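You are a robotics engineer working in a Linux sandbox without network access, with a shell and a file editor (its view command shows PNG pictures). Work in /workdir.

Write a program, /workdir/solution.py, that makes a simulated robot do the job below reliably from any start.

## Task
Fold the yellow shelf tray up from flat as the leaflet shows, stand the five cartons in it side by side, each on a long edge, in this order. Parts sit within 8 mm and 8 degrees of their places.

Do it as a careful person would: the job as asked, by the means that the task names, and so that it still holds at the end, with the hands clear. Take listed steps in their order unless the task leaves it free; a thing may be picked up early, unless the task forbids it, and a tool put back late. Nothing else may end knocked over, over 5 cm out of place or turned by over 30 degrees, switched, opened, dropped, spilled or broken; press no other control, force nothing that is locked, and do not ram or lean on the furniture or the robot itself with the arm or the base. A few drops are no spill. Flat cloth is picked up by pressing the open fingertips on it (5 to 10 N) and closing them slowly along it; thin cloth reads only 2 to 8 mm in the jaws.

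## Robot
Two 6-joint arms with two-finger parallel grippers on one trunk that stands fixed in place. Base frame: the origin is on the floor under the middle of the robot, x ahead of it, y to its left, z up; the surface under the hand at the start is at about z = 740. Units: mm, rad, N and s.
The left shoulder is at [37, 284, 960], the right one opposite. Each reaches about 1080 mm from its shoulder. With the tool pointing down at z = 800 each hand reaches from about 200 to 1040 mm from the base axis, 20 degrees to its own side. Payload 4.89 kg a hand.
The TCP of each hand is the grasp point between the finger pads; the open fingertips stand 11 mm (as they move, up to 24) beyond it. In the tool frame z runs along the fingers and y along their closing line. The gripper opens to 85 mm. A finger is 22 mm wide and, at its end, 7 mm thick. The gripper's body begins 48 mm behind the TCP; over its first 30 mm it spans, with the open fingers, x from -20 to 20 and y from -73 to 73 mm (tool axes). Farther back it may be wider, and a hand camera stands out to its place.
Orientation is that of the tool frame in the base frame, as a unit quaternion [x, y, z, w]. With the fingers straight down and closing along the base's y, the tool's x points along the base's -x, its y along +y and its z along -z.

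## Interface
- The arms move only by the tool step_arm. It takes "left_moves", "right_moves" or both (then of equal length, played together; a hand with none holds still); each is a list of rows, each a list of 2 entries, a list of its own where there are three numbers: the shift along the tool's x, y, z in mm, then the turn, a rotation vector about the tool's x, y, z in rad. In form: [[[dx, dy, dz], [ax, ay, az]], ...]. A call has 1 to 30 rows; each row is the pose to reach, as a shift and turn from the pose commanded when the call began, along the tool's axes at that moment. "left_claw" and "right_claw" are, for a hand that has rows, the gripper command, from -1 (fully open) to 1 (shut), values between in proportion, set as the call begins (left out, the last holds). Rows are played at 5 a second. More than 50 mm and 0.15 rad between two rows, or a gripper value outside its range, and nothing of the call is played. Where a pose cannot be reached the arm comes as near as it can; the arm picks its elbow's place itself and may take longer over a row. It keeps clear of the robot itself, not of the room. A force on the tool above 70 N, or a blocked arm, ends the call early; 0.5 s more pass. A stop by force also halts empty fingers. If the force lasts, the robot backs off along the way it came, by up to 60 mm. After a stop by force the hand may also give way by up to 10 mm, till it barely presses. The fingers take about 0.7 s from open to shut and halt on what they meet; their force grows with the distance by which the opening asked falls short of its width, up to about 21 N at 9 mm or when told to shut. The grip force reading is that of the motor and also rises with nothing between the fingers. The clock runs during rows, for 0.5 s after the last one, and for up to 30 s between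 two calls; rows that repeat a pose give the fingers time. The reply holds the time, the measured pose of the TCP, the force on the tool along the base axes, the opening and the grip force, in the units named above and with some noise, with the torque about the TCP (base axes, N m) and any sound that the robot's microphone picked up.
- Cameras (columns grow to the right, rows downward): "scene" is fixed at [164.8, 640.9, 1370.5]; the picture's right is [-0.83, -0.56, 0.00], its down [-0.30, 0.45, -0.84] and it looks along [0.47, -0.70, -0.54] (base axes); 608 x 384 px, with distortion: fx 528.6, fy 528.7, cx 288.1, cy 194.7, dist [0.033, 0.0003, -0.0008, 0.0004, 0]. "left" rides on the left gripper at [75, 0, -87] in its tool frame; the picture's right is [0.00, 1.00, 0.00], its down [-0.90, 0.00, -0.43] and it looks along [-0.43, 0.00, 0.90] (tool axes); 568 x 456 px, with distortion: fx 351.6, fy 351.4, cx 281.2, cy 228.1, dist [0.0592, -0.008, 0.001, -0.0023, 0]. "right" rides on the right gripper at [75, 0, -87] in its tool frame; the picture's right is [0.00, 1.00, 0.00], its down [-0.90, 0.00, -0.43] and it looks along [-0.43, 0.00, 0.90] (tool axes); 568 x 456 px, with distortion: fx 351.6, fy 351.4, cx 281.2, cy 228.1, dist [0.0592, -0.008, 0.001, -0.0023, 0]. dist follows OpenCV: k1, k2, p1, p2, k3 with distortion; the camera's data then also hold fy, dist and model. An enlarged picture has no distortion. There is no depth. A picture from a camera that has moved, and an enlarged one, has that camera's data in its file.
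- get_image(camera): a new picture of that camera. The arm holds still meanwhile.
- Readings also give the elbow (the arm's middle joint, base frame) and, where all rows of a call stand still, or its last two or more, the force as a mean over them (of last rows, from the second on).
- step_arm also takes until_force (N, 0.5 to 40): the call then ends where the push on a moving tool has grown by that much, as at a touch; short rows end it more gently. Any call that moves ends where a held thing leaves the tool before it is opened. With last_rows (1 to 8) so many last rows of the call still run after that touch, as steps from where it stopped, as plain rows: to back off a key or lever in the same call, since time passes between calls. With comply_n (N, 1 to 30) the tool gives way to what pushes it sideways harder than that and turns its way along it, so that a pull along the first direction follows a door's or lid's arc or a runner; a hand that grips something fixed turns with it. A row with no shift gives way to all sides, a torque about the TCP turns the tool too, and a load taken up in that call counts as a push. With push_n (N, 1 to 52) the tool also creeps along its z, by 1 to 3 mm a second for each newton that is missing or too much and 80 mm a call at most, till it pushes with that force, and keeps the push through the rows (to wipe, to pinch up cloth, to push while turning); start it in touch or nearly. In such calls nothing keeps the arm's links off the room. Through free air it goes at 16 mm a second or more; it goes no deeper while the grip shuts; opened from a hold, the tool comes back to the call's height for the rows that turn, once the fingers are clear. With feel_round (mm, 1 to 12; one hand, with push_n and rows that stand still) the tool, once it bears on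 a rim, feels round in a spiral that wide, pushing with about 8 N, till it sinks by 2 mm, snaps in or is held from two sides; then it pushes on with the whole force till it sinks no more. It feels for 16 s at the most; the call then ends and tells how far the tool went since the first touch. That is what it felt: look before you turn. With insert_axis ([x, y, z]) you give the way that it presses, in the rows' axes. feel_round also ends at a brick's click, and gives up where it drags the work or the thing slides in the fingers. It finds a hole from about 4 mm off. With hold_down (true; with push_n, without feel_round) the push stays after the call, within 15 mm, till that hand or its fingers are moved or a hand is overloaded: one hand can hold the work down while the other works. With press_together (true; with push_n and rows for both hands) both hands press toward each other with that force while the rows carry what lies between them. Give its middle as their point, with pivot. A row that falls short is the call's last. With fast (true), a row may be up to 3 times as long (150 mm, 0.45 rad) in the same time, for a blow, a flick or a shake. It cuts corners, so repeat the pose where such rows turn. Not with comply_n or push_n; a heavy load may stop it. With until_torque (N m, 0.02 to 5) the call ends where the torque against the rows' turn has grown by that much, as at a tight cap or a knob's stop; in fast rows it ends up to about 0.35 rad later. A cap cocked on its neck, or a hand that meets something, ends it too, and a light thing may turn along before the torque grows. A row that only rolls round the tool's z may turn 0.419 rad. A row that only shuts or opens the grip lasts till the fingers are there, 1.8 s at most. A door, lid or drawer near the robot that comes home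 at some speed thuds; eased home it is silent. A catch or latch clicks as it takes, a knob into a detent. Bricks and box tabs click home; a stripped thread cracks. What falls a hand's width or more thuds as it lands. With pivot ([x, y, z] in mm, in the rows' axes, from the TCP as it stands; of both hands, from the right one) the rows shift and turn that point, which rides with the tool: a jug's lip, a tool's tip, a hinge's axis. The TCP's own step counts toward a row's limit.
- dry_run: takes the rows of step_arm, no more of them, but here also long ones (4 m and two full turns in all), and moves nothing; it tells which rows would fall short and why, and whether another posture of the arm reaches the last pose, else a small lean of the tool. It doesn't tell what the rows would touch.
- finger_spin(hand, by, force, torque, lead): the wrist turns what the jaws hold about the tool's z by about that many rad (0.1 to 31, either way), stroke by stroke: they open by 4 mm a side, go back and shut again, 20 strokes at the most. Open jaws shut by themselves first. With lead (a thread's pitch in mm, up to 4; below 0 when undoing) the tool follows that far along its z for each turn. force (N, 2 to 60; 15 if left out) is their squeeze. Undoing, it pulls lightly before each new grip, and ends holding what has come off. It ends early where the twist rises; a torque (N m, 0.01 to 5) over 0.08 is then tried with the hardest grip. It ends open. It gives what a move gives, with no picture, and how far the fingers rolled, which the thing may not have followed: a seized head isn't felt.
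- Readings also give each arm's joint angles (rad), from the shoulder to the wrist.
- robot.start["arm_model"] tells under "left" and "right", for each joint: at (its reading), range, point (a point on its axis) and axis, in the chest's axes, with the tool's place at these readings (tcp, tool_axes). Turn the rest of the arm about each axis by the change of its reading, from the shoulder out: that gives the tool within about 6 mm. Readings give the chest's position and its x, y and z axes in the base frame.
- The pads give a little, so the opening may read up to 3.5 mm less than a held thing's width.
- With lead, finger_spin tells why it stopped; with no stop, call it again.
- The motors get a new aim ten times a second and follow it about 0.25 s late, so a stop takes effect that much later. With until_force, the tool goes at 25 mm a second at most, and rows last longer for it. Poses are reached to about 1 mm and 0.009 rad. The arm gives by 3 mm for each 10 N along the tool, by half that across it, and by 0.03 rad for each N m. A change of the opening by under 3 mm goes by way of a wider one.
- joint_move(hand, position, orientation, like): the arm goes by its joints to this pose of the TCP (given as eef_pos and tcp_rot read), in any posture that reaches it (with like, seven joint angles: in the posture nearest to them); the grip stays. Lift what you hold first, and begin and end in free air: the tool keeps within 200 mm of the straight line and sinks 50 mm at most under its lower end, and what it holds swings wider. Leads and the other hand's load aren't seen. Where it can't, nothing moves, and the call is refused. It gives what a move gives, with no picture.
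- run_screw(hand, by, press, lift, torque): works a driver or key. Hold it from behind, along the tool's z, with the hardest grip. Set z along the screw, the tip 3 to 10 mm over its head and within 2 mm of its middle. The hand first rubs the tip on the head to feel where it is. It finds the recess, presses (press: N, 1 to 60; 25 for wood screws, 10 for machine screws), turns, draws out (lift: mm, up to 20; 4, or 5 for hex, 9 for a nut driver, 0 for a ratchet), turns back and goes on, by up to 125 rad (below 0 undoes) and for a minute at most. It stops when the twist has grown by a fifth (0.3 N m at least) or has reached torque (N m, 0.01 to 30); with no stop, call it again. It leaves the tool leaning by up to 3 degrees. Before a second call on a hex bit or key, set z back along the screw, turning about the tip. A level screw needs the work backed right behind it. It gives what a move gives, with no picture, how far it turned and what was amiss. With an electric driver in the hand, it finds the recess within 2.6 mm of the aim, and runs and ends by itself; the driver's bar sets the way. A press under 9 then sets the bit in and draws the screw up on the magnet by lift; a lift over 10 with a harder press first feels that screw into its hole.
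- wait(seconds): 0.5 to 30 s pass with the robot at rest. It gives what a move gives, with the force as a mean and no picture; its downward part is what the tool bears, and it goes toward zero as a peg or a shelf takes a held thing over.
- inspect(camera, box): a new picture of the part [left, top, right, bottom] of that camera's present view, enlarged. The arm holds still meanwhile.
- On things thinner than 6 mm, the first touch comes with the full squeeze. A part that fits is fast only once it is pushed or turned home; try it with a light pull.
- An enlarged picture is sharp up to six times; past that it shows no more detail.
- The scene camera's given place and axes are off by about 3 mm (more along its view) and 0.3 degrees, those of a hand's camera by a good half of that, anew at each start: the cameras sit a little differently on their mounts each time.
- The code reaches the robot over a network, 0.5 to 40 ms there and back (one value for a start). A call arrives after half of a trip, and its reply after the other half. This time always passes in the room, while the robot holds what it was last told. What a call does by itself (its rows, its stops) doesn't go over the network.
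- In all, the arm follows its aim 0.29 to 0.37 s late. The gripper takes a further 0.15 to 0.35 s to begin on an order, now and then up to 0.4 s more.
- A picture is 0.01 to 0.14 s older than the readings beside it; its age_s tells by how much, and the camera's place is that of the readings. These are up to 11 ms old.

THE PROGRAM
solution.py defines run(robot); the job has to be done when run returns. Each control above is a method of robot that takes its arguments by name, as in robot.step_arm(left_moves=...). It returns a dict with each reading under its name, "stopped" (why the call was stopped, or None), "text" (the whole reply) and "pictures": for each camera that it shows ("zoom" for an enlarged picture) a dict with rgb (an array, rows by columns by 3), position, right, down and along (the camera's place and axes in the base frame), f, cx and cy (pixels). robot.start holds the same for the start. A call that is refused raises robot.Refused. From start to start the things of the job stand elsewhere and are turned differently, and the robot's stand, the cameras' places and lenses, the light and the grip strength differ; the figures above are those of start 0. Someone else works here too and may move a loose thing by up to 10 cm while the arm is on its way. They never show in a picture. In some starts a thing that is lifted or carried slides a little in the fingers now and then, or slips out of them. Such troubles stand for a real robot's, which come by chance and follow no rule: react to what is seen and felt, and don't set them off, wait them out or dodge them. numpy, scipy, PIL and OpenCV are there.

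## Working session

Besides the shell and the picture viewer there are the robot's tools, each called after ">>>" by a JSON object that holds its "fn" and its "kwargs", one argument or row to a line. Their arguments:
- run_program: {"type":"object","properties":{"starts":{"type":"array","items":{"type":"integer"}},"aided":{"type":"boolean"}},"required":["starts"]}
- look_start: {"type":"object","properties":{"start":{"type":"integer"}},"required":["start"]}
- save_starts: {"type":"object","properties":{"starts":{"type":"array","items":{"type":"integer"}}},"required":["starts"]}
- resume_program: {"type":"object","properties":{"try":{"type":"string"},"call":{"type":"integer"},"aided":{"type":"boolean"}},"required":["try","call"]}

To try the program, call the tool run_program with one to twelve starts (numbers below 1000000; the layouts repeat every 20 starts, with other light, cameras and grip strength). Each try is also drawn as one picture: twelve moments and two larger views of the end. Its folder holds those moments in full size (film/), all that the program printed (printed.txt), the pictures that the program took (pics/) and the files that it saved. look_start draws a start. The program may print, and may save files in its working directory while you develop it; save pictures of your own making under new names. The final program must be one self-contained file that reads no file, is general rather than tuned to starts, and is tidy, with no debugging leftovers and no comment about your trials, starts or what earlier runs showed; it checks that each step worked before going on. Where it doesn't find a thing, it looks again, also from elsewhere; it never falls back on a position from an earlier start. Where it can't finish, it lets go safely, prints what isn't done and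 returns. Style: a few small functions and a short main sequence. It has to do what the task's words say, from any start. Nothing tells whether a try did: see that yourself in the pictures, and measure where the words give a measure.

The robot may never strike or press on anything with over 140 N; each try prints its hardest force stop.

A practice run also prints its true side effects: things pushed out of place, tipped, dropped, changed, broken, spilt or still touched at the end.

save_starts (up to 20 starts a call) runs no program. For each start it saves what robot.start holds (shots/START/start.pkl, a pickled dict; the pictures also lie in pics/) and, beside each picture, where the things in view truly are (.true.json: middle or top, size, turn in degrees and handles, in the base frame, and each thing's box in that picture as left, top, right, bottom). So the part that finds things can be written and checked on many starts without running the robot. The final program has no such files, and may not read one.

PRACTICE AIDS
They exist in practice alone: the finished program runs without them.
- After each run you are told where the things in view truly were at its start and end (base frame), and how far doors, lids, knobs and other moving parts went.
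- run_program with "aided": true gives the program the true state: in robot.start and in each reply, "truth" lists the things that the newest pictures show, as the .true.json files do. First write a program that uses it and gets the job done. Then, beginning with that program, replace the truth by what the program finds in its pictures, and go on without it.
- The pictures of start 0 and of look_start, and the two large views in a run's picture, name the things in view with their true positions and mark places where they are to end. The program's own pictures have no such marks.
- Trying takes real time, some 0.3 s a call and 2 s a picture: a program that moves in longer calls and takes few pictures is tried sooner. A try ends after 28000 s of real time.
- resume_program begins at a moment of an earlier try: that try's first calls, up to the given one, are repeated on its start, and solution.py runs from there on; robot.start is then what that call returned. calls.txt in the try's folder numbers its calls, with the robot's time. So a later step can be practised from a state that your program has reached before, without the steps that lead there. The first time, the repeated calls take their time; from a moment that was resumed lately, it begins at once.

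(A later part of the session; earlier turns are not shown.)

```bash
cd /workdir; for r in runs/028* runs/029* runs/030*; do echo == $r; cut -c1-230 $r/dev.txt; done
```

```text
== runs/028_start20
10 tray [590.8 -40.2 103.1] err [-0.2 -2.2 -0.2] walls [3.  4.5] ends [0. 6. 0. 7.] ears [0, 0, 0, 0] clicks 0 | 
CLOSE hand/arm 9 46 ['fold_wall', 'next_fold', 'run', 'run']
79 tray [593.5 -40.7 103.3] err [-0.5 -1.7 -0.1] walls [90.   4.5] ends [0. 6. 0. 7.] ears [-18, 0, -18, 0] clicks 0 | bw=90 lbe=-18 rbe=-18
102 tray [554.  -41.4  89.6] err [ 0.  -1.4 -0.2] walls [91.   4.5] ends [0. 5. 0. 7.] ears [-18, 0, -18, 0] clicks 0 | bw=90 lbe=-18 rbe=-18
165 tray [555.5 -42.2  89.2] err [ 0.5 -1.2 -0.2] walls [90.5 90.8] ends [0. 5. 0. 7.] ears [-18, -27, -18, -24] clicks 0 | bw=90 fw=92 lbe=-18 lfe=-26 rbe=-18 rfe=-26
STOP stopped in row 10 (left hand): the force on the tool changed by as much as was asked; the  ['fold_ears', 'next_fold']
STOP stopped in row 10 (left hand): the force on the tool changed by as much as was asked; the  ['fold_ears', 'next_fold']
256 tray [556.5 -41.2  89.5] err [-0.5 -1.2  0. ] walls [91.5 90. ] ends [0. 5. 0. 7.] ears [89, 93, -18, -24] clicks 0 | bw=91 fw=92 lbe=-18 lfe=-26 rbe=91 rfe=93
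STOP stopped in row 10 (right hand): the force on the tool changed by as much as was asked; the ['fold_ears', 'next_fold']
349 tray [558.  -42.4  89.2] err [ 0.  -1.4  0.1] walls [92. 90.] ends [0. 4. 1. 5.] ears [89, 91, 89, 87] clicks 0 | bw=91 fw=92 lbe=92 lfe=90 rbe=91 rfe=93
374 tray [536.8 -52.9  90.1] err [-0.2 -0.9  0.1] walls [91. 90.] ends [0. 6. 0. 8.] ears [88, 93, 89, 88] clicks 0 | bw=90 fw=92 lbe=92 lfe=90 rbe=91 rfe=93
455 tray [537.3 -33.4  89.6] err [-0.7 17.6 -0.6] walls [91.5 88.5] ends [ 70. 111.  25.   0.] ears [88, 93, 87, 18] clicks 0 | bw=90 fw=92 lbe=92 lfe=90 rbe=91 rfe=94 riw=77 row=44 rwt=28
STOP stopped in row 10 (right hand): the force on the tool changed by as much as was asked; the ['fold_ears', 'next_fold']
525 tray [538.8 -42.4  89.5] err [-0.2  9.6 -0.5] walls [92.5 89.2] ends [ 57. 104.  14.   1.] ears [88, 93, 71, 30] clicks 0 | bw=91 fw=92 lbe=92 lfe=96 rbe=91 rfe=93 riw=77 row=44 rwt=28
STOP stopped in row 11 (right hand): the force on the tool changed by as much as was asked; the ['fold_ears', 'next_fold']
620 tray [539.8 -44.4  89.2] err [-0.2  8.6 -0.4] walls [92. 90.] ends [56. 99. 13.  2.] ears [88, 93, 84, 30] clicks 0 | bw=91 fw=92 lbe=103 lfe=96 rbe=91 rfe=93 riw=77 row=44 rwt=28
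STOP stopped in row 11 (right hand): the force on the tool changed by as much as was asked; the ['fold_ears', 'next_fold']
STOP stopped in row 11 (right hand): the force on the tool changed by as much as was asked; the ['fold_ears', 'next_fold']
711 tray [541.3 -45.9  89. ] err [-0.7  8.1 -0.3] walls [92.5 90. ] ends [56. 97. 13.  2.] ears [88, 93, 86, 30] clicks 0 | bw=91 fw=92 lbe=103 lfe=96 rbe=90 rfe=93 riw=77 row=44 rwt=28
STOP stopped in row 10 (right hand): the force on the tool changed by as much as was asked; the ['fold_ears', 'next_fold']
STOP stopped in row 11 (right hand): the force on the tool changed by as much as was asked; the ['fold_ears', 'next_fold']
778 tray [541.8 -47.4  88.6] err [-0.2  7.6 -0.5] walls [92.5 89.2] ends [ 55. 100.  13.   0.] ears [88, 93, 87, 81] clicks 0 | bw=91 fw=92 lbe=103 lfe=96 rbe=90 rfe=93 riw=77 row=44 rwt=28
STOP stopped in row 11 (right hand): the force on the tool changed by as much as was asked; the ['fold_ears', 'next_fold']
845 tray [542.3 -48.4  88.5] err [-0.7  6.6 -0.4] walls [92.5 89.2] ends [55. 98. 13.  0.] ears [88, 93, 84, 87] clicks 0 | bw=91 fw=92 lbe=103 lfe=101 rbe=90 rfe=93 riw=77 row=44 rwt=28
STOP stopped in row 11 (right hand): the force on the tool changed by as much as was asked; the ['fold_ears', 'next_fold']
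912 tray [543.  -49.2  88.2] err [ 0.   6.8 -0.5] walls [91. 90.] ends [55. 98. 13.  0.] ears [88, 93, 87, 88] clicks 0 | bw=90 fw=92 lbe=104 lfe=101 rbe=90 rfe=93 riw=77 row=44 rwt=28
the left hand was held up (stopped in row 2 (right hand): the force on the tool passed its limit at 70 N (the readings are from after the stop); the commanded pose is now the measured one)
972 tray [543.8 -47.4  88.2] err [-0.2  3.6 -0.2] walls [91.5 90. ] ends [54. 99.  8.  2.] ears [88, 93, 90, 91] clicks 0 | bw=90 fw=92 lbe=103 lfe=101 rbe=90 rfe=90 riw=77 row=52 rwt=25
1040 tray [544.8 -36.9  88.1] err [-0.2 14.1 -0.6] walls [92.  89.2] ends [ 68. 110.  20.   0.] ears [88, 93, 79, 30] clicks 0 | bw=90 fw=92 lbe=103 lfe=101 rbe=90 rfe=90 riw=77 row=50 rwt=29
STOP stopped in row 11 (right hand): the force on the tool changed by as much as was asked; the ['fold_ears', 'next_fold']
1136 tray [546.3 -39.9  87.6] err [ 0.3 12.1 -0.6] walls [92.5 90. ] ends [ 67. 106.  18.   1.] ears [88, 93, 79, 30] clicks 0 | bw=91 fw=92 lbe=104 lfe=101 rbe=90 rfe=90 riw=77 row=50 rwt=29
STOP stopped in row 11 (right hand): the force on the tool changed by as much as was asked; the ['fold_ears', 'next_fold']
STOP stopped in row 10 (right hand): the force on the tool changed by as much as was asked; the ['fold_ears', 'next_fold']
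1229 tray [547.5 -40.9  87.4] err [ 0.5 12.1 -0.6] walls [92.5 90. ] ends [ 66. 105.  16.   5.] ears [88, 93, 79, 30] clicks 0 | bw=91 fw=92 lbe=104 lfe=101 rbe=90 rfe=90 riw=77 row=50 rwt=29
STOP stopped in row 11 (right hand): the force on the tool changed by as much as was asked; the ['fold_ears', 'next_fold']
1322 tray [548.8 -42.9  87.2] err [-0.2 11.1 -0.4] walls [91.5 90. ] ends [ 64. 106.  15.   4.] ears [88, 93, 83, 30] clicks 0 | bw=90 fw=92 lbe=104 lfe=101 rbe=90 rfe=90 riw=77 row=50 rwt=29
STOP stopped in row 11 (right hand): the force on the tool changed by as much as was asked; the ['fold_ears', 'next_fold']
1416 tray [549.8 -43.9  86.7] err [-0.2 11.1 -0.4] walls [91.5 89.2] ends [ 64. 103.  15.   4.] ears [88, 93, 83, 30] clicks 0 | bw=90 fw=92 lbe=104 lfe=101 rbe=90 rfe=90 riw=77 row=50 rwt=28
STOP stopped in row 11 (right hand): the force on the tool changed by as much as was asked; the ['fold_ears', 'next_fold']
1509 tray [551.5 -44.9  86.1] err [ 0.5 11.1 -0.4] walls [91.5 89.2] ends [ 64. 106.  15.   4.] ears [88, 93, 81, 30] clicks 0 | bw=90 fw=92 lbe=104 lfe=101 rbe=90 rfe=90 riw=77 row=50 rwt=28
STOP stopped in row 11 (right hand): the force on the tool changed by as much as was asked; the ['fold_ears', 'next_fold']
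1600 tray [553.  -47.2  85.8] err [ 0.   9.8 -0.4] walls [92.5 90. ] ends [ 62. 100.  14.   4.] ears [88, 93, 83, 30] clicks 0 | bw=91 fw=92 lbe=104 lfe=101 rbe=90 rfe=90 riw=77 row=50 rwt=28
STOP stopped in row 11 (right hand): the force on the tool changed by as much as was asked; the ['fold_ears', 'next_fold']
1692 tray [554.  -48.4  85.4] err [ 0.   9.6 -0.4] walls [92.5 89.2] ends [ 62. 100.  14.   2.] ears [88, 93, 84, 30] clicks 0 | bw=91 fw=92 lbe=104 lfe=101 rbe=90 rfe=90 riw=77 row=50 rwt=28
STOP stopped in row 11 (right hand): the force on the tool changed by as much as was asked; the ['fold_ears', 'next_fold']
1784 tray [555.5 -50.9  85.2] err [ 0.5  8.1 -0.4] walls [92.5 90. ] ends [60. 99. 14.  1.] ears [88, 93, 85, 30] clicks 0 | bw=91 fw=92 lbe=104 lfe=101 rbe=90 rfe=90 riw=77 row=50 rwt=28
STOP stopped in row 11 (right hand): the force on the tool changed by as much as was asked; the ['fold_ears', 'next_fold']
STOP stopped in row 11 (right hand): the force on the tool changed by as much as was asked; the ['fold_ears', 'next_fold']
1851 tray [556.5 -52.7  85. ] err [ 0.5  8.3 -0.3] walls [92.  89.2] ends [ 59. 100.  11.   3.] ears [88, 93, 86, 84] clicks 0 | bw=91 fw=91 lbe=103 lfe=101 rbe=90 rfe=90 riw=77 row=50 rwt=28
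STOP stopped in row 10 (right hand): the force on the tool changed by as much as was asked; the ['fold_ears', 'next_fold']
STOP stopped in row 11 (right hand): the force on the tool changed by as much as was asked; the ['fold_ears', 'next_fold']
1914 tray [557.3 -54.7  84.8] err [ 0.3  6.3 -0.3] walls [92.  89.2] ends [ 57. 101.  10.   4.] ears [88, 93, 88, 90] clicks 0 | bw=91 fw=91 lbe=103 lfe=102 rbe=90 rfe=90 riw=77 row=50 rwt=28
1937 tray [556.5 -65.7  89.9] err [-0.5  5.3 -0.3] walls [91.  89.2] ends [56. 99.  9.  4.] ears [88, 93, 89, 90] clicks 0 | bw=90 fw=91 lbe=103 lfe=102 rbe=90 rfe=90 riw=77 row=50 rwt=28
1997 tray [557.  -57.7  89.7] err [ 0.  12.3 -0.5] walls [91.5 89.2] ends [ 67. 110.  20.   0.] ears [88, 93, 80, 30] clicks 0 | bw=90 fw=92 lbe=103 lfe=102 rbe=91 rfe=91 riw=77 row=51 rwt=30
STOP stopped in row 11 (right hand): the force on the tool changed by as much as was asked; the ['fold_ears', 'next_fold']
STOP stopped in row 11 (right hand): the force on the tool changed by as much as was asked; the ['fold_ears', 'next_fold']
2090 tray [558.3 -60.4  89.3] err [-0.7 10.6 -0.7] walls [92.5 89.2] ends [ 64. 110.  16.   2.] ears [88, 93, 82, 30] clicks 0 | bw=91 fw=92 lbe=104 lfe=102 rbe=91 rfe=91 riw=77 row=51 rwt=30
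STOP stopped in row 11 (right hand): the force on the tool changed by as much as was asked; the ['fold_ears', 'next_fold']
2180 tray [559.5 -62.2  89.1] err [-0.5  9.8 -0.5] walls [92.5 90. ] ends [ 63. 108.  16.   0.] ears [88, 93, 84, 30] clicks 0 | bw=91 fw=92 lbe=104 lfe=102 rbe=91 rfe=91 riw=77 row=51 rwt=30
STOP stopped in row 10 (right hand): the force on the tool changed by as much as was asked; the ['fold_ears', 'next_fold']
STOP stopped in row 11 (right hand): the force on the tool changed by as much as was asked; the ['fold_ears', 'next_fold']
2272 tray [561.  -63.2  88.8] err [ 0.   9.8 -0.3] walls [92. 90.] ends [ 63. 104.  16.   0.] ears [88, 93, 82, 30] clicks 0 | bw=91 fw=92 lbe=104 lfe=102 rbe=90 rfe=91 riw=77 row=51 rwt=30
STOP stopped in row 10 (right hand): the force on the tool changed by as much as was asked; the ['fold_ears', 'next_fold']
2360 tray [562.3 -64.2  88.3] err [ 0.3  9.8 -0.6] walls [92.5 90. ] ends [ 63. 104.  16.   0.] ears [88, 93, 83, 30] clicks 0 | bw=91 fw=92 lbe=104 lfe=102 rbe=90 rfe=91 riw=77 row=51 rwt=29
STOP stopped in row 11 (right hand): the force on the tool changed by as much as was asked; the ['fold_ears', 'next_fold']
2450 tray [563.8 -65.2  87.9] err [-0.2  9.8 -0.6] walls [92.  89.2] ends [ 63. 107.  16.   2.] ears [88, 93, 78, 30] clicks 0 | bw=91 fw=92 lbe=104 lfe=102 rbe=90 rfe=91 riw=77 row=51 rwt=29
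STOP stopped in row 11 (right hand): the force on the tool changed by as much as was asked; the ['fold_ears', 'next_fold']
STOP stopped in row 10 (right hand): the force on the tool changed by as much as was asked; the ['fold_ears', 'next_fold']
2540 tray [564.8 -66.4  87.8] err [-0.2  9.6 -0.4] walls [92.5 89.2] ends [ 63. 104.  15.   0.] ears [88, 93, 82, 30] clicks 0 | bw=91 fw=92 lbe=104 lfe=102 rbe=90 rfe=91 riw=77 row=51 rwt=29
2542 tray [564.5 -66.2  87.8] err [-0.5  9.8 -0.4] walls [92.5 89.2] ends [ 63. 104.  15.   2.] ears [88, 93, 84, 30] clicks 0 | bw=91 fw=92 lbe=104 lfe=102 rbe=90 rfe=91 riw=77 row=51 rwt=29
== runs/028_start28
10 tray [518.5  52.1  42.4] err [-0.5 -2.9 -0.4] walls [0. 0.] ends [0. 0. 0. 0.] ears [0, 0, 0, 0] clicks 0 | 
84 tray [518.8  52.1  42.2] err [-0.2 -2.9 -0.1] walls [ 0.  91.5] ends [0. 0. 0. 0.] ears [0, -18, 0, -18] clicks 0 | bw=90 lbe=-18 rbe=-18
111 tray [621.3  41.1  83.8] err [ 1.3 -2.9  0. ] walls [ 0.  91.5] ends [0. 0. 0. 0.] ears [0, -18, 0, -18] clicks 0 | bw=90 lbe=-18 rbe=-18
CLOSE hand/arm 9 40 ['fold_wall', 'next_fold', 'run', 'run']
176 tray [622.5  41.6  83.6] err [-0.5 -3.4 -0.2] walls [93.5 90.8] ends [0. 0. 0. 0.] ears [-24, -18, -27, -18] clicks 0 | bw=90 fw=92 lbe=-18 lfe=-24 rbe=-18 rfe=-24
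STOP stopped in row 11 (left hand): the force on the tool changed by as much as was asked; the  ['fold_ears', 'next_fold']
270 tray [624.   42.1  84. ] err [ 0.  -2.9 -0. ] walls [93.5 91.5] ends [0. 0. 0. 0.] ears [95, 92, -27, -18] clicks 0 | bw=91 fw=92 lbe=92 lfe=94 rbe=-18 rfe=-24
STOP stopped in row 11 (right hand): the force on the tool changed by as much as was asked; the ['fold_ears', 'next_fold']
STOP stopped in row 11 (right hand): the force on the tool changed by as much as was asked; the ['fold_ears', 'next_fold']
369 tray [624.3  42.9  83.8] err [ 0.3 -2.1 -0.2] walls [93.5 91.5] ends [0. 0. 0. 0.] ears [97, 95, 91, 91] clicks 0 | bw=91 fw=92 lbe=92 lfe=94 rbe=91 rfe=91
396 tray [682.8  32.9  77.8] err [-0.2 -3.1 -0.3] walls [91.  91.5] ends [0. 0. 0. 0.] ears [96, 94, 93, 93] clicks 0 | bw=90 fw=89 lbe=92 lfe=94 rbe=91 rfe=91
479 tray [684.   33.1  78.1] err [ 0.  -2.9  0.1] walls [91.  90.8] ends [ 90. 174.   0.   0.] ears [96, 94, 92, 93] clicks 2 | bw=90 fw=89 lbe=90 lfe=90 liw=90 low=90 lwt=91 rbe=91 rfe=91
506 tray [664.  102.4  89.8] err [ 0.  -2.6  0. ] walls [91.5 90.8] ends [ 90. 180.   0.   0.] ears [96, 94, 92, 92] clicks 2 | bw=90 fw=90 lbe=90 lfe=90 liw=90 low=90 lwt=91 rbe=91 rfe=91
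587 tray [665.5 102.1  89.5] err [ 0.5 -1.9 -0. ] walls [91.5 90.8] ends [ 90. 180.  90. 180.] ears [96, 94, 92, 92] clicks 4 | bw=90 fw=90 lfe=90 liw=89 low=90 lwt=90 rfe=90 riw=90 row=90 rwt=89
  held [ 6.6 -0.4] slid [-1.2 -0.   0.1] pitch 0.2 0.76 true-est [-6.4  0.3  0.7] tilt 0 vs 0.2
611 sight 0 moved [-4.   0.2  0. ] err [-3.5 -1.6 -0.5]
STOP stopped in row 4 (left hand): the force on the tool changed by as much as was asked; the c ['stand_carton', 'next_carton']
  held [ 6.6 -0.4] slid [-1.4  0.  -0.2] pitch 1.0 0.78 true-est [-5.3  0.4  1.3] tilt 1 vs 1.1
the carton did not go down into the tray
638 tray [663.3 102.9  89.7] err [-1.7 -1.1  0.2] walls [91.5 90.8] ends [ 90 180  90 180] ears [96, 94, 92, 92] clicks 4 | bw=90 fw=90 lfe=90 liw=89 low=90 lwt=90 rfe=90 riw=90 row=90 rwt=89
  held [ 6.6 -0.4] slid [-1.  -0.   0.4] pitch 0.4 0.79 true-est [-6.6  0.5  0.2] tilt 1 vs 1.0
645 sight 0 moved [-1.5 -0.5 -0.4] err [-3.2 -1.6 -0.7]
STOP stopped in row 3 (left hand): the force on the tool changed by as much as was asked; the c ['stand_carton', 'next_carton']
  held [ 6.6 -0.4] slid [-1.5  0.   0.4] pitch 0.4 0.8 true-est [-6.1  0.8  0.7] tilt 0 vs 0.5
the carton did not go down into the tray
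670 tray [663.3 102.9  89.7] err [-1.7 -1.1  0.2] walls [91.5 90.8] ends [ 90 180  90 180] ears [96, 94, 92, 92] clicks 4 | bw=90 fw=90 lfe=90 liw=89 low=90 lwt=90 rfe=90 riw=90 row=90 rwt=89
  held [ 6.6 -0.4] slid [-1.5 -0.   0.1] pitch 0.4 0.8 true-est [-6.7  0.3  1.2] tilt 0 vs 0.4
677 sight 0 moved [-1.8 -1.  -0.4] err [-3.5 -2.1 -0.7]
STOP stopped in row 4 (left hand): the force on the tool changed by as much as was asked; the c ['stand_carton', 'next_carton']
  held [ 6.6 -0.4] slid [-1.6  0.   0.2] pitch 0.7 0.82 true-est [-6.3  0.1  1. ] tilt 0 vs 0.3
the carton did not go down into the tray
701 tray [663.5 102.6  89.7] err [-1.5 -1.4  0.2] walls [91.  90.8] ends [ 90 180  90 180] ears [96, 94, 92, 92] clicks 4 | bw=90 fw=90 lfe=90 liw=89 low=90 lwt=90 rfe=90 riw=90 row=90 rwt=89
  held [ 6.6 -0.4] slid [-1.  0. -0.] pitch 0.6 0.83 true-est [-6.1  1.   1.2] tilt 0 vs 0.4
709 sight 0 moved [-2.  -0.5 -0.5] err [-3.5 -1.9 -0.8]
STOP stopped in row 4 (left hand): the force on the tool changed by as much as was asked; the c ['stand_carton', 'next_carton']
  held [ 6.6 -0.4] slid [-1.4  0.  -0.1] pitch 1.0 0.75 true-est [-5.5  0.8  0.9] tilt 0 vs 0.5
the carton did not go down into the tray
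734 tray [663.5 102.9  89.6] err [-1.5 -1.1  0.1] walls [91.5 90.8] ends [ 90 180  90 180] ears [96, 94, 92, 92] clicks 4 | bw=90 fw=90 lfe=90 liw=89 low=90 lwt=90 rfe=90 riw=90 row=90 rwt=89
736 tray [663.  102.9  89.8] err [-2.  -1.1  0.3] walls [91.5 90. ] ends [ 90 180  90 180] ears [96, 94, 92, 92] clicks 4 | bw=90 fw=90 lfe=90 liw=89 low=90 lwt=90 rfe=90 riw=90 row=90 rwt=89
== runs/028_start32
10 tray [768.9 -41.7  39.3] err [ 3.9  1.3 -0.1] walls [0. 0.] ends [0. 0. 0. 1.] ears [0, 0, 0, 0] clicks 0 | 
82 tray [769.7 -42.7  38.9] err [ 2.7  0.3 -0.1] walls [ 0. 93.] ends [0. 0. 0. 0.] ears [0, -21, 0, -21] clicks 0 | fw=91 lfe=-22 rfe=-22
107 tray [681.7 -84.7  90.4] err [1.7 1.3 0.2] walls [ 0.  90.8] ends [0. 0. 0. 0.] ears [0, -21, 0, -21] clicks 0 | fw=90 lfe=-22 rfe=-22
CLOSE hand/arm 10 38 ['fold_wall', 'next_fold', 'run', 'run']
173 tray [684.2 -85.2  90.7] err [1.2 2.8 0.2] walls [92.5 90.8] ends [0. 0. 0. 0.] ears [-24, -21, -24, -21] clicks 0 | bw=91 fw=90 lbe=-23 lfe=-22 rbe=-23 rfe=-22
STOP stopped in row 11 (left hand): the force on the tool changed by as much as was asked; the  ['fold_ears', 'next_fold']
STOP stopped in row 11 (left hand): the force on the tool changed by as much as was asked; the  ['fold_ears', 'next_fold']
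266 tray [685.2 -85.   90.9] err [1.2 2.  0. ] walls [92.5 91.5] ends [0. 0. 0. 0.] ears [91, 91, -24, -21] clicks 0 | bw=92 fw=90 lbe=-23 lfe=-22 rbe=89 rfe=89
STOP stopped in row 11 (right hand): the force on the tool changed by as much as was asked; the ['fold_ears', 'next_fold']
STOP stopped in row 10 (right hand): the force on the tool changed by as much as was asked; the ['fold_ears', 'next_fold']
360 tray [686.7 -86.   90.7] err [0.7 2.  0.3] walls [92.5 92.2] ends [0. 0. 0. 0.] ears [90, 89, 93, 92] clicks 0 | bw=92 fw=90 lbe=92 lfe=92 rbe=89 rfe=89
385 tray [ 696.7 -115.7  114. ] err [0.7 2.3 0.2] walls [88.5 92.2] ends [0. 0. 0. 0.] ears [90, 88, 93, 92] clicks 0 | bw=90 fw=90 lbe=92 lfe=92 rbe=89 rfe=89
466 tray [ 697.7 -115.   114.1] err [ 0.7  3.  -0. ] walls [90.  91.5] ends [ 90. 180.   0.   0.] ears [90, 88, 92, 91] clicks 2 | bw=90 fw=90 lbe=92 lfe=92 rfe=90 riw=90 row=90 rwt=89
492 tray [716.9 -23.5  90.2] err [0.9 2.5 0.2] walls [90.5 90.8] ends [ 90. 180.   0.   0.] ears [90, 88, 92, 91] clicks 2 | bw=90 fw=90 lbe=92 lfe=92 rfe=90 riw=90 row=90 rwt=89
the right hand felt nothing under it
575 tray [718.7 -24.7  89.9] err [1.7 2.3 0.1] walls [92.5 92.2] ends [ 90. 180.   0.   0.] ears [90, 88, 91, 91] clicks 2 | bw=92 fw=91 lbe=91 lfe=91 rfe=90 riw=90 row=90 rwt=89
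660 tray [720.9 -25.2  89.7] err [1.9 2.8 0.2] walls [92.  92.2] ends [ 90. 180.  90. 120.] ears [90, 88, 91, 91] clicks 4 | bw=91 fw=91 lbe=90 liw=89 low=90 lwt=91 rfe=90 riw=90 row=90 rwt=89
  held [-1.   1.1] slid [ 0.3 -0.   0.1] pitch 0.7 0.81 true-est [-0.7 -1.1 -0.8] tilt 1 vs 0.6
682 sight 0 moved [-2.  -0.5 -0.1] err [-0.1  2.3 -0.4]
  held [-1.   1.1] slid [ 0.4  0.  -0.1] pitch 0.8 0.8 true-est [-0.7 -0.6 -1.3] tilt 1 vs 0.3
  held [-0.6 -1.2] slid [ 0.4  0.  -0. ] pitch 0.1 0.93 true-est [-1.8  1.7 -0.6] tilt 1 vs 0.4
722 sight 1 moved [ 2.5 -0.5  1. ] err [0.4 1.8 0.1]
  held [-0.6 -1.2] slid [ 0.1  0.  -0.2] pitch 0.0 0.83 true-est [-0.8  1.4 -0.1] tilt 1 vs 0.2
  held [0.2 1.3] slid [0.3 0.  0. ] pitch 0.6 0.88 true-est [-0.6 -1.3 -1.1] tilt 1 vs 0.4
762 sight 2 moved [0.  0.  0.2] err [ 0.4  1.8 -0.2]
  held [0.2 1.3] slid [0.3 0.  0.1] pitch 0.3 0.96 true-est [-1.2 -1.5 -1.1] tilt 1 vs 0.6
  held [-0.1 -0.9] slid [-0.4  0.  -0.2] pitch -0.5 0.86 true-est [0.5 1.4 0.6] tilt 1 vs 0.6
the tray is not where it was
== runs/029*
== runs/030*cut: 'runs/029*/dev.txt': No such file or directory
cut: 'runs/030*/dev.txt': No such file or directory
```

```bash
cd /workdir; ls; ls runs | tail -20; wc -l src/*.py dev/*.py; cat dev/mk.sh
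```

```text
dev
pics
runs
shots
solution.py
src
start0
011_start7
012_start7
013_start7
014_start7
015_start7
016_start7
017_start7
018_start7
019_start7
020_start7
021_start7
022_start7
023_start7
024_start7
025_start7
026_start27
027_start27
028_start20
028_start28
028_start32
   188 src/a_base.py
   317 src/b_see.py
    86 src/c_plan.py
   148 src/d_fold.py
    84 src/e_load.py
    82 src/f_main.py
    70 dev/aid.py
   197 dev/both.py
    16 dev/c1.py
    58 dev/coll.py
    19 dev/e1.py
    30 dev/e2.py
    11 dev/e3.py
    11 dev/e4.py
    16 dev/e5.py
    16 dev/e6.py
     8 dev/e7.py
    17 dev/e8.py
    13 dev/e9.py
    27 dev/geo.py
    14 dev/grip.py
    32 dev/lay.py
    20 dev/ld.py
   237 dev/lib.py
    40 dev/plan1.py
   905 dev/prog.py
    10 dev/sheet.py
    10 dev/stub.py
    11 dev/tab.py
    16 dev/x1.py
  2709 total
#!/bin/sh
cd /workdir
cat src/a_base.py src/b_see.py src/c_plan.py src/d_fold.py src/e_load.py src/f_main.py > dev/prog.py
if [ "$1" = final ]; then cp dev/prog.py solution.py; exit; fi
(cat dev/prog.py; echo; echo 'Rot=Rotation'; echo 'def unit(v): return np.asarray(v,float)/norm(v)'; cat dev/coll.py dev/aid.py "$@") > solution.py
```

```bash
cd /workdir; cat src/a_base.py
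```

```text
"""Fold the yellow shelf tray and stand the five cartons in it.

Lengths are in mm and angles in degrees; poses are 4 x 4 matrices. In the tray's frame u runs
along the tray to the robot's left, v across it toward the robot and z up from the table.
`end` is +1 for the left end (and the left hand), -1 for the right; `side` is +1 for the near
long wall, -1 for the far one.
"""
import itertools
import re

import cv2
import numpy as np
from numpy.linalg import inv, norm
from scipy.optimize import minimize
from scipy.spatial.transform import Rotation

TABLE = 740.0
HAND = {1: "left", -1: "right"}
SIGNS = (1, -1)
LONG, THICK, TALL, BAND = 198.0, 21.0, 109.0, 14.0  # a carton, and its orange band
COMB_TOP = 115.0  # height of a carton that stands in its comb
FLOOR, RIM, INSIDE = 1.6, 54.0, 54.2  # the tray's floor, its rim, half its inner width
GRIP_DEPTH = 20.0
LIFT = 45.0  # the tray is carried this high, above the combs
CLEAR = 135.0  # fingertips at this height pass over everything on the table
MATCH = 0.08  # the least fit of a carton to a picture that counts


class Trouble(Exception):
    """A step did not go as it should."""


# ---------------------------------------------------------------- geometry

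def shift(x=0.0, y=0.0, z=0.0):
    pose = np.eye(4)
    pose[:3, 3] = x, y, z
    return pose


def turn(axis, angle):
    pose, (i, j) = np.eye(4), {"x": (1, 2), "y": (2, 0), "z": (0, 1)}[axis]
    pose[i, i] = pose[j, j] = cos(angle)
    pose[j, i], pose[i, j] = sin(angle), -sin(angle)
    return pose


def sin(angle):
    return np.sin(np.radians(angle))


def cos(angle):
    return np.cos(np.radians(angle))


def on_table(x, y, yaw):
    return shift(x, y, TABLE) @ turn("z", yaw)


def heading(pose):
    return np.degrees(np.arctan2(pose[1, 0], pose[0, 0])) % 360


def apply(pose, points):
    return np.asarray(points, float) @ pose[:3, :3].T + pose[:3, 3]


def finger_reach(jaws):
    """How far the fingertips stand beyond the TCP at this opening."""
    return np.sqrt(57.5 ** 2 - (jaws / 2 - 5.7) ** 2) - 33.2


def tips(u, v, z, facing=90, jaws=0, lean=0):
    """Tool pose with the fingertips' middle at (u, v, z) and the camera out toward `facing`."""
    return (shift(u, v, z) @ turn("y", lean) @ turn("z", facing) @ turn("x", 180)
            @ shift(z=-finger_reach(jaws)))


def toward(end):
    return 90 - 90 * end


def row(origin, pose):
    step = inv(origin) @ pose
    return [step[:3, 3], Rotation.from_matrix(step[:3, :3]).as_rotvec()]


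def subdivide(pose, waypoints, step):
    poses = []
    for goal in waypoints:
        slide, spin = row(pose, goal)
        count = int(max(norm(slide) / step, norm(spin) / 0.13)) + 1
        for part in np.arange(1, count + 1) / count:
            between = shift(*slide * part)
            between[:3, :3] = Rotation.from_rotvec(spin * part).as_matrix()
            poses.append(pose @ between)
        pose = goal
    return poses


# ---------------------------------------------------------------- the arms

class Arms:
    """Absolute moves on top of the robot's relative rows."""

    def __init__(self, robot):
        self.robot, self.reply, self.clicks = robot, robot.start, 0
        self.aim = {end: self.measured(end) for end in SIGNS}
        self.home = {end: on_table(620, 340 * end, 180) for end in SIGNS}
        self.holding, self.carton = {end: False for end in SIGNS}, None

    def measured(self, end):
        pose = shift(*self.reply[HAND[end] + "_eef_pos"])
        pose[:3, :3] = Rotation.from_quat(self.reply[HAND[end] + "_tcp_rot"]).as_matrix()
        return pose

    def opening(self, end):
        return self.reply[HAND[end] + "_grip_width"]

    def move(self, end, waypoints, jaws=None, step=40, slack=15, **options):
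        """Go through the waypoints; False if the touch asked for by until_force came first."""
        if jaws is not None:
            options[HAND[end] + "_claw"], self.holding[end] = 1 - jaws / 42.5, False
        poses = subdivide(self.aim[end], waypoints, step)
        while poses:
            part = poses[:30]
            options[HAND[end] + "_moves"] = [[r.tolist() for r in row(self.aim[end], pose)] for pose in part]
            self.reply = self.robot.step_arm(**options)
            self.clicks += self.reply["text"].count("click")
            stop = self.reply["stopped"] or ""
            short = norm(self.measured(end)[:3, 3] - part[-1][:3, 3])
            self.aim[end] = self.measured(end) if stop or short > 15 or "push_n" in options else part[-1]
            if self.holding[end] and ("left the tool" in stop or self.opening(end) < 0.5):
                self.holding[end] = False
                raise Trouble(f"what the {HAND[end]} hand held has slipped out")
            if "as was asked" in stop:
                return False
            if "left the tool" in stop:
                played = re.search(r"row (\d+)", stop)
                poses = subdivide(self.aim[end], poses[int(played[1]) - 1 if played else len(part):], step)
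            elif stop or (short > slack and "push_n" not in options):
                raise Trouble(f"the {HAND[end]} hand was held up ({stop or 'it fell short'})")
            else:
                poses = poses[30:]
        return True

    def stay(self, end, rows=4, **options):
        return self.move(end, [self.aim[end]] * rows, **options)

    def nudge(self, end, offset, **options):
        return self.move(end, [shift(*offset) @ self.aim[end]], **options)

    def grip(self, end, least, most, thing):
        self.stay(end, jaws=0)
        if not least < self.opening(end) < most:
            raise Trouble(f"the {HAND[end]} hand missed the {thing}")
        self.holding[end] = True

    def back_off(self, end, offset=(0, 0, 50)):
        """Leave a pressing contact, after which only the measured pose is known."""
        self.move(end, [shift(*offset) @ self.aim[end]] * 2, step=25, slack=40)
        self.aim[end] = self.measured(end)

    def travel(self, end, goal, jaws=None, slack=15):
        """Rise, cross over (never spinning the camera past the far side) and come down to goal."""
        level = TABLE + CLEAR + finger_reach(0) + (TALL - GRIP_DEPTH) * self.holding[end]
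        start, over = (shift(z=max(0, level - pose[2, 3])) @ pose for pose in (self.aim[end], goal))
        if start[2, 3] > self.aim[end][2, 3] + 1:
            self.move(end, [start], slack=40)
        path = [over, goal]
        if abs(heading(start) - heading(over)) > 150:
            middle = (start[:3, 3] + over[:3, 3]) / 2
            path.insert(0, shift(*middle) @ turn("z", (heading(start) + heading(over)) / 2) @ turn("x", 180))
        self.move(end, path, jaws, slack=slack)

    def view(self, end):
        self.reply = {**self.reply, **self.robot.get_image(camera=HAND[end])}
        return View(self.reply["pictures"][HAND[end]], self.measured(end), self.opening(end))

    def hover(self, end, place, height, facing=0):
        """Hold the hand where its camera has a place in full view, clear of the fingers."""
        goal = place @ tips(22 * cos(facing), 22 * sin(facing), height, facing, 85)
        if not np.allclose(goal, self.aim[end], atol=0.01):
            self.travel(end, goal, None if self.holding[end] else 85, slack=150)

    def park(self, end):
        """Wait above this hand's cartons."""
        self.hover(end, self.home[end], 370)
```

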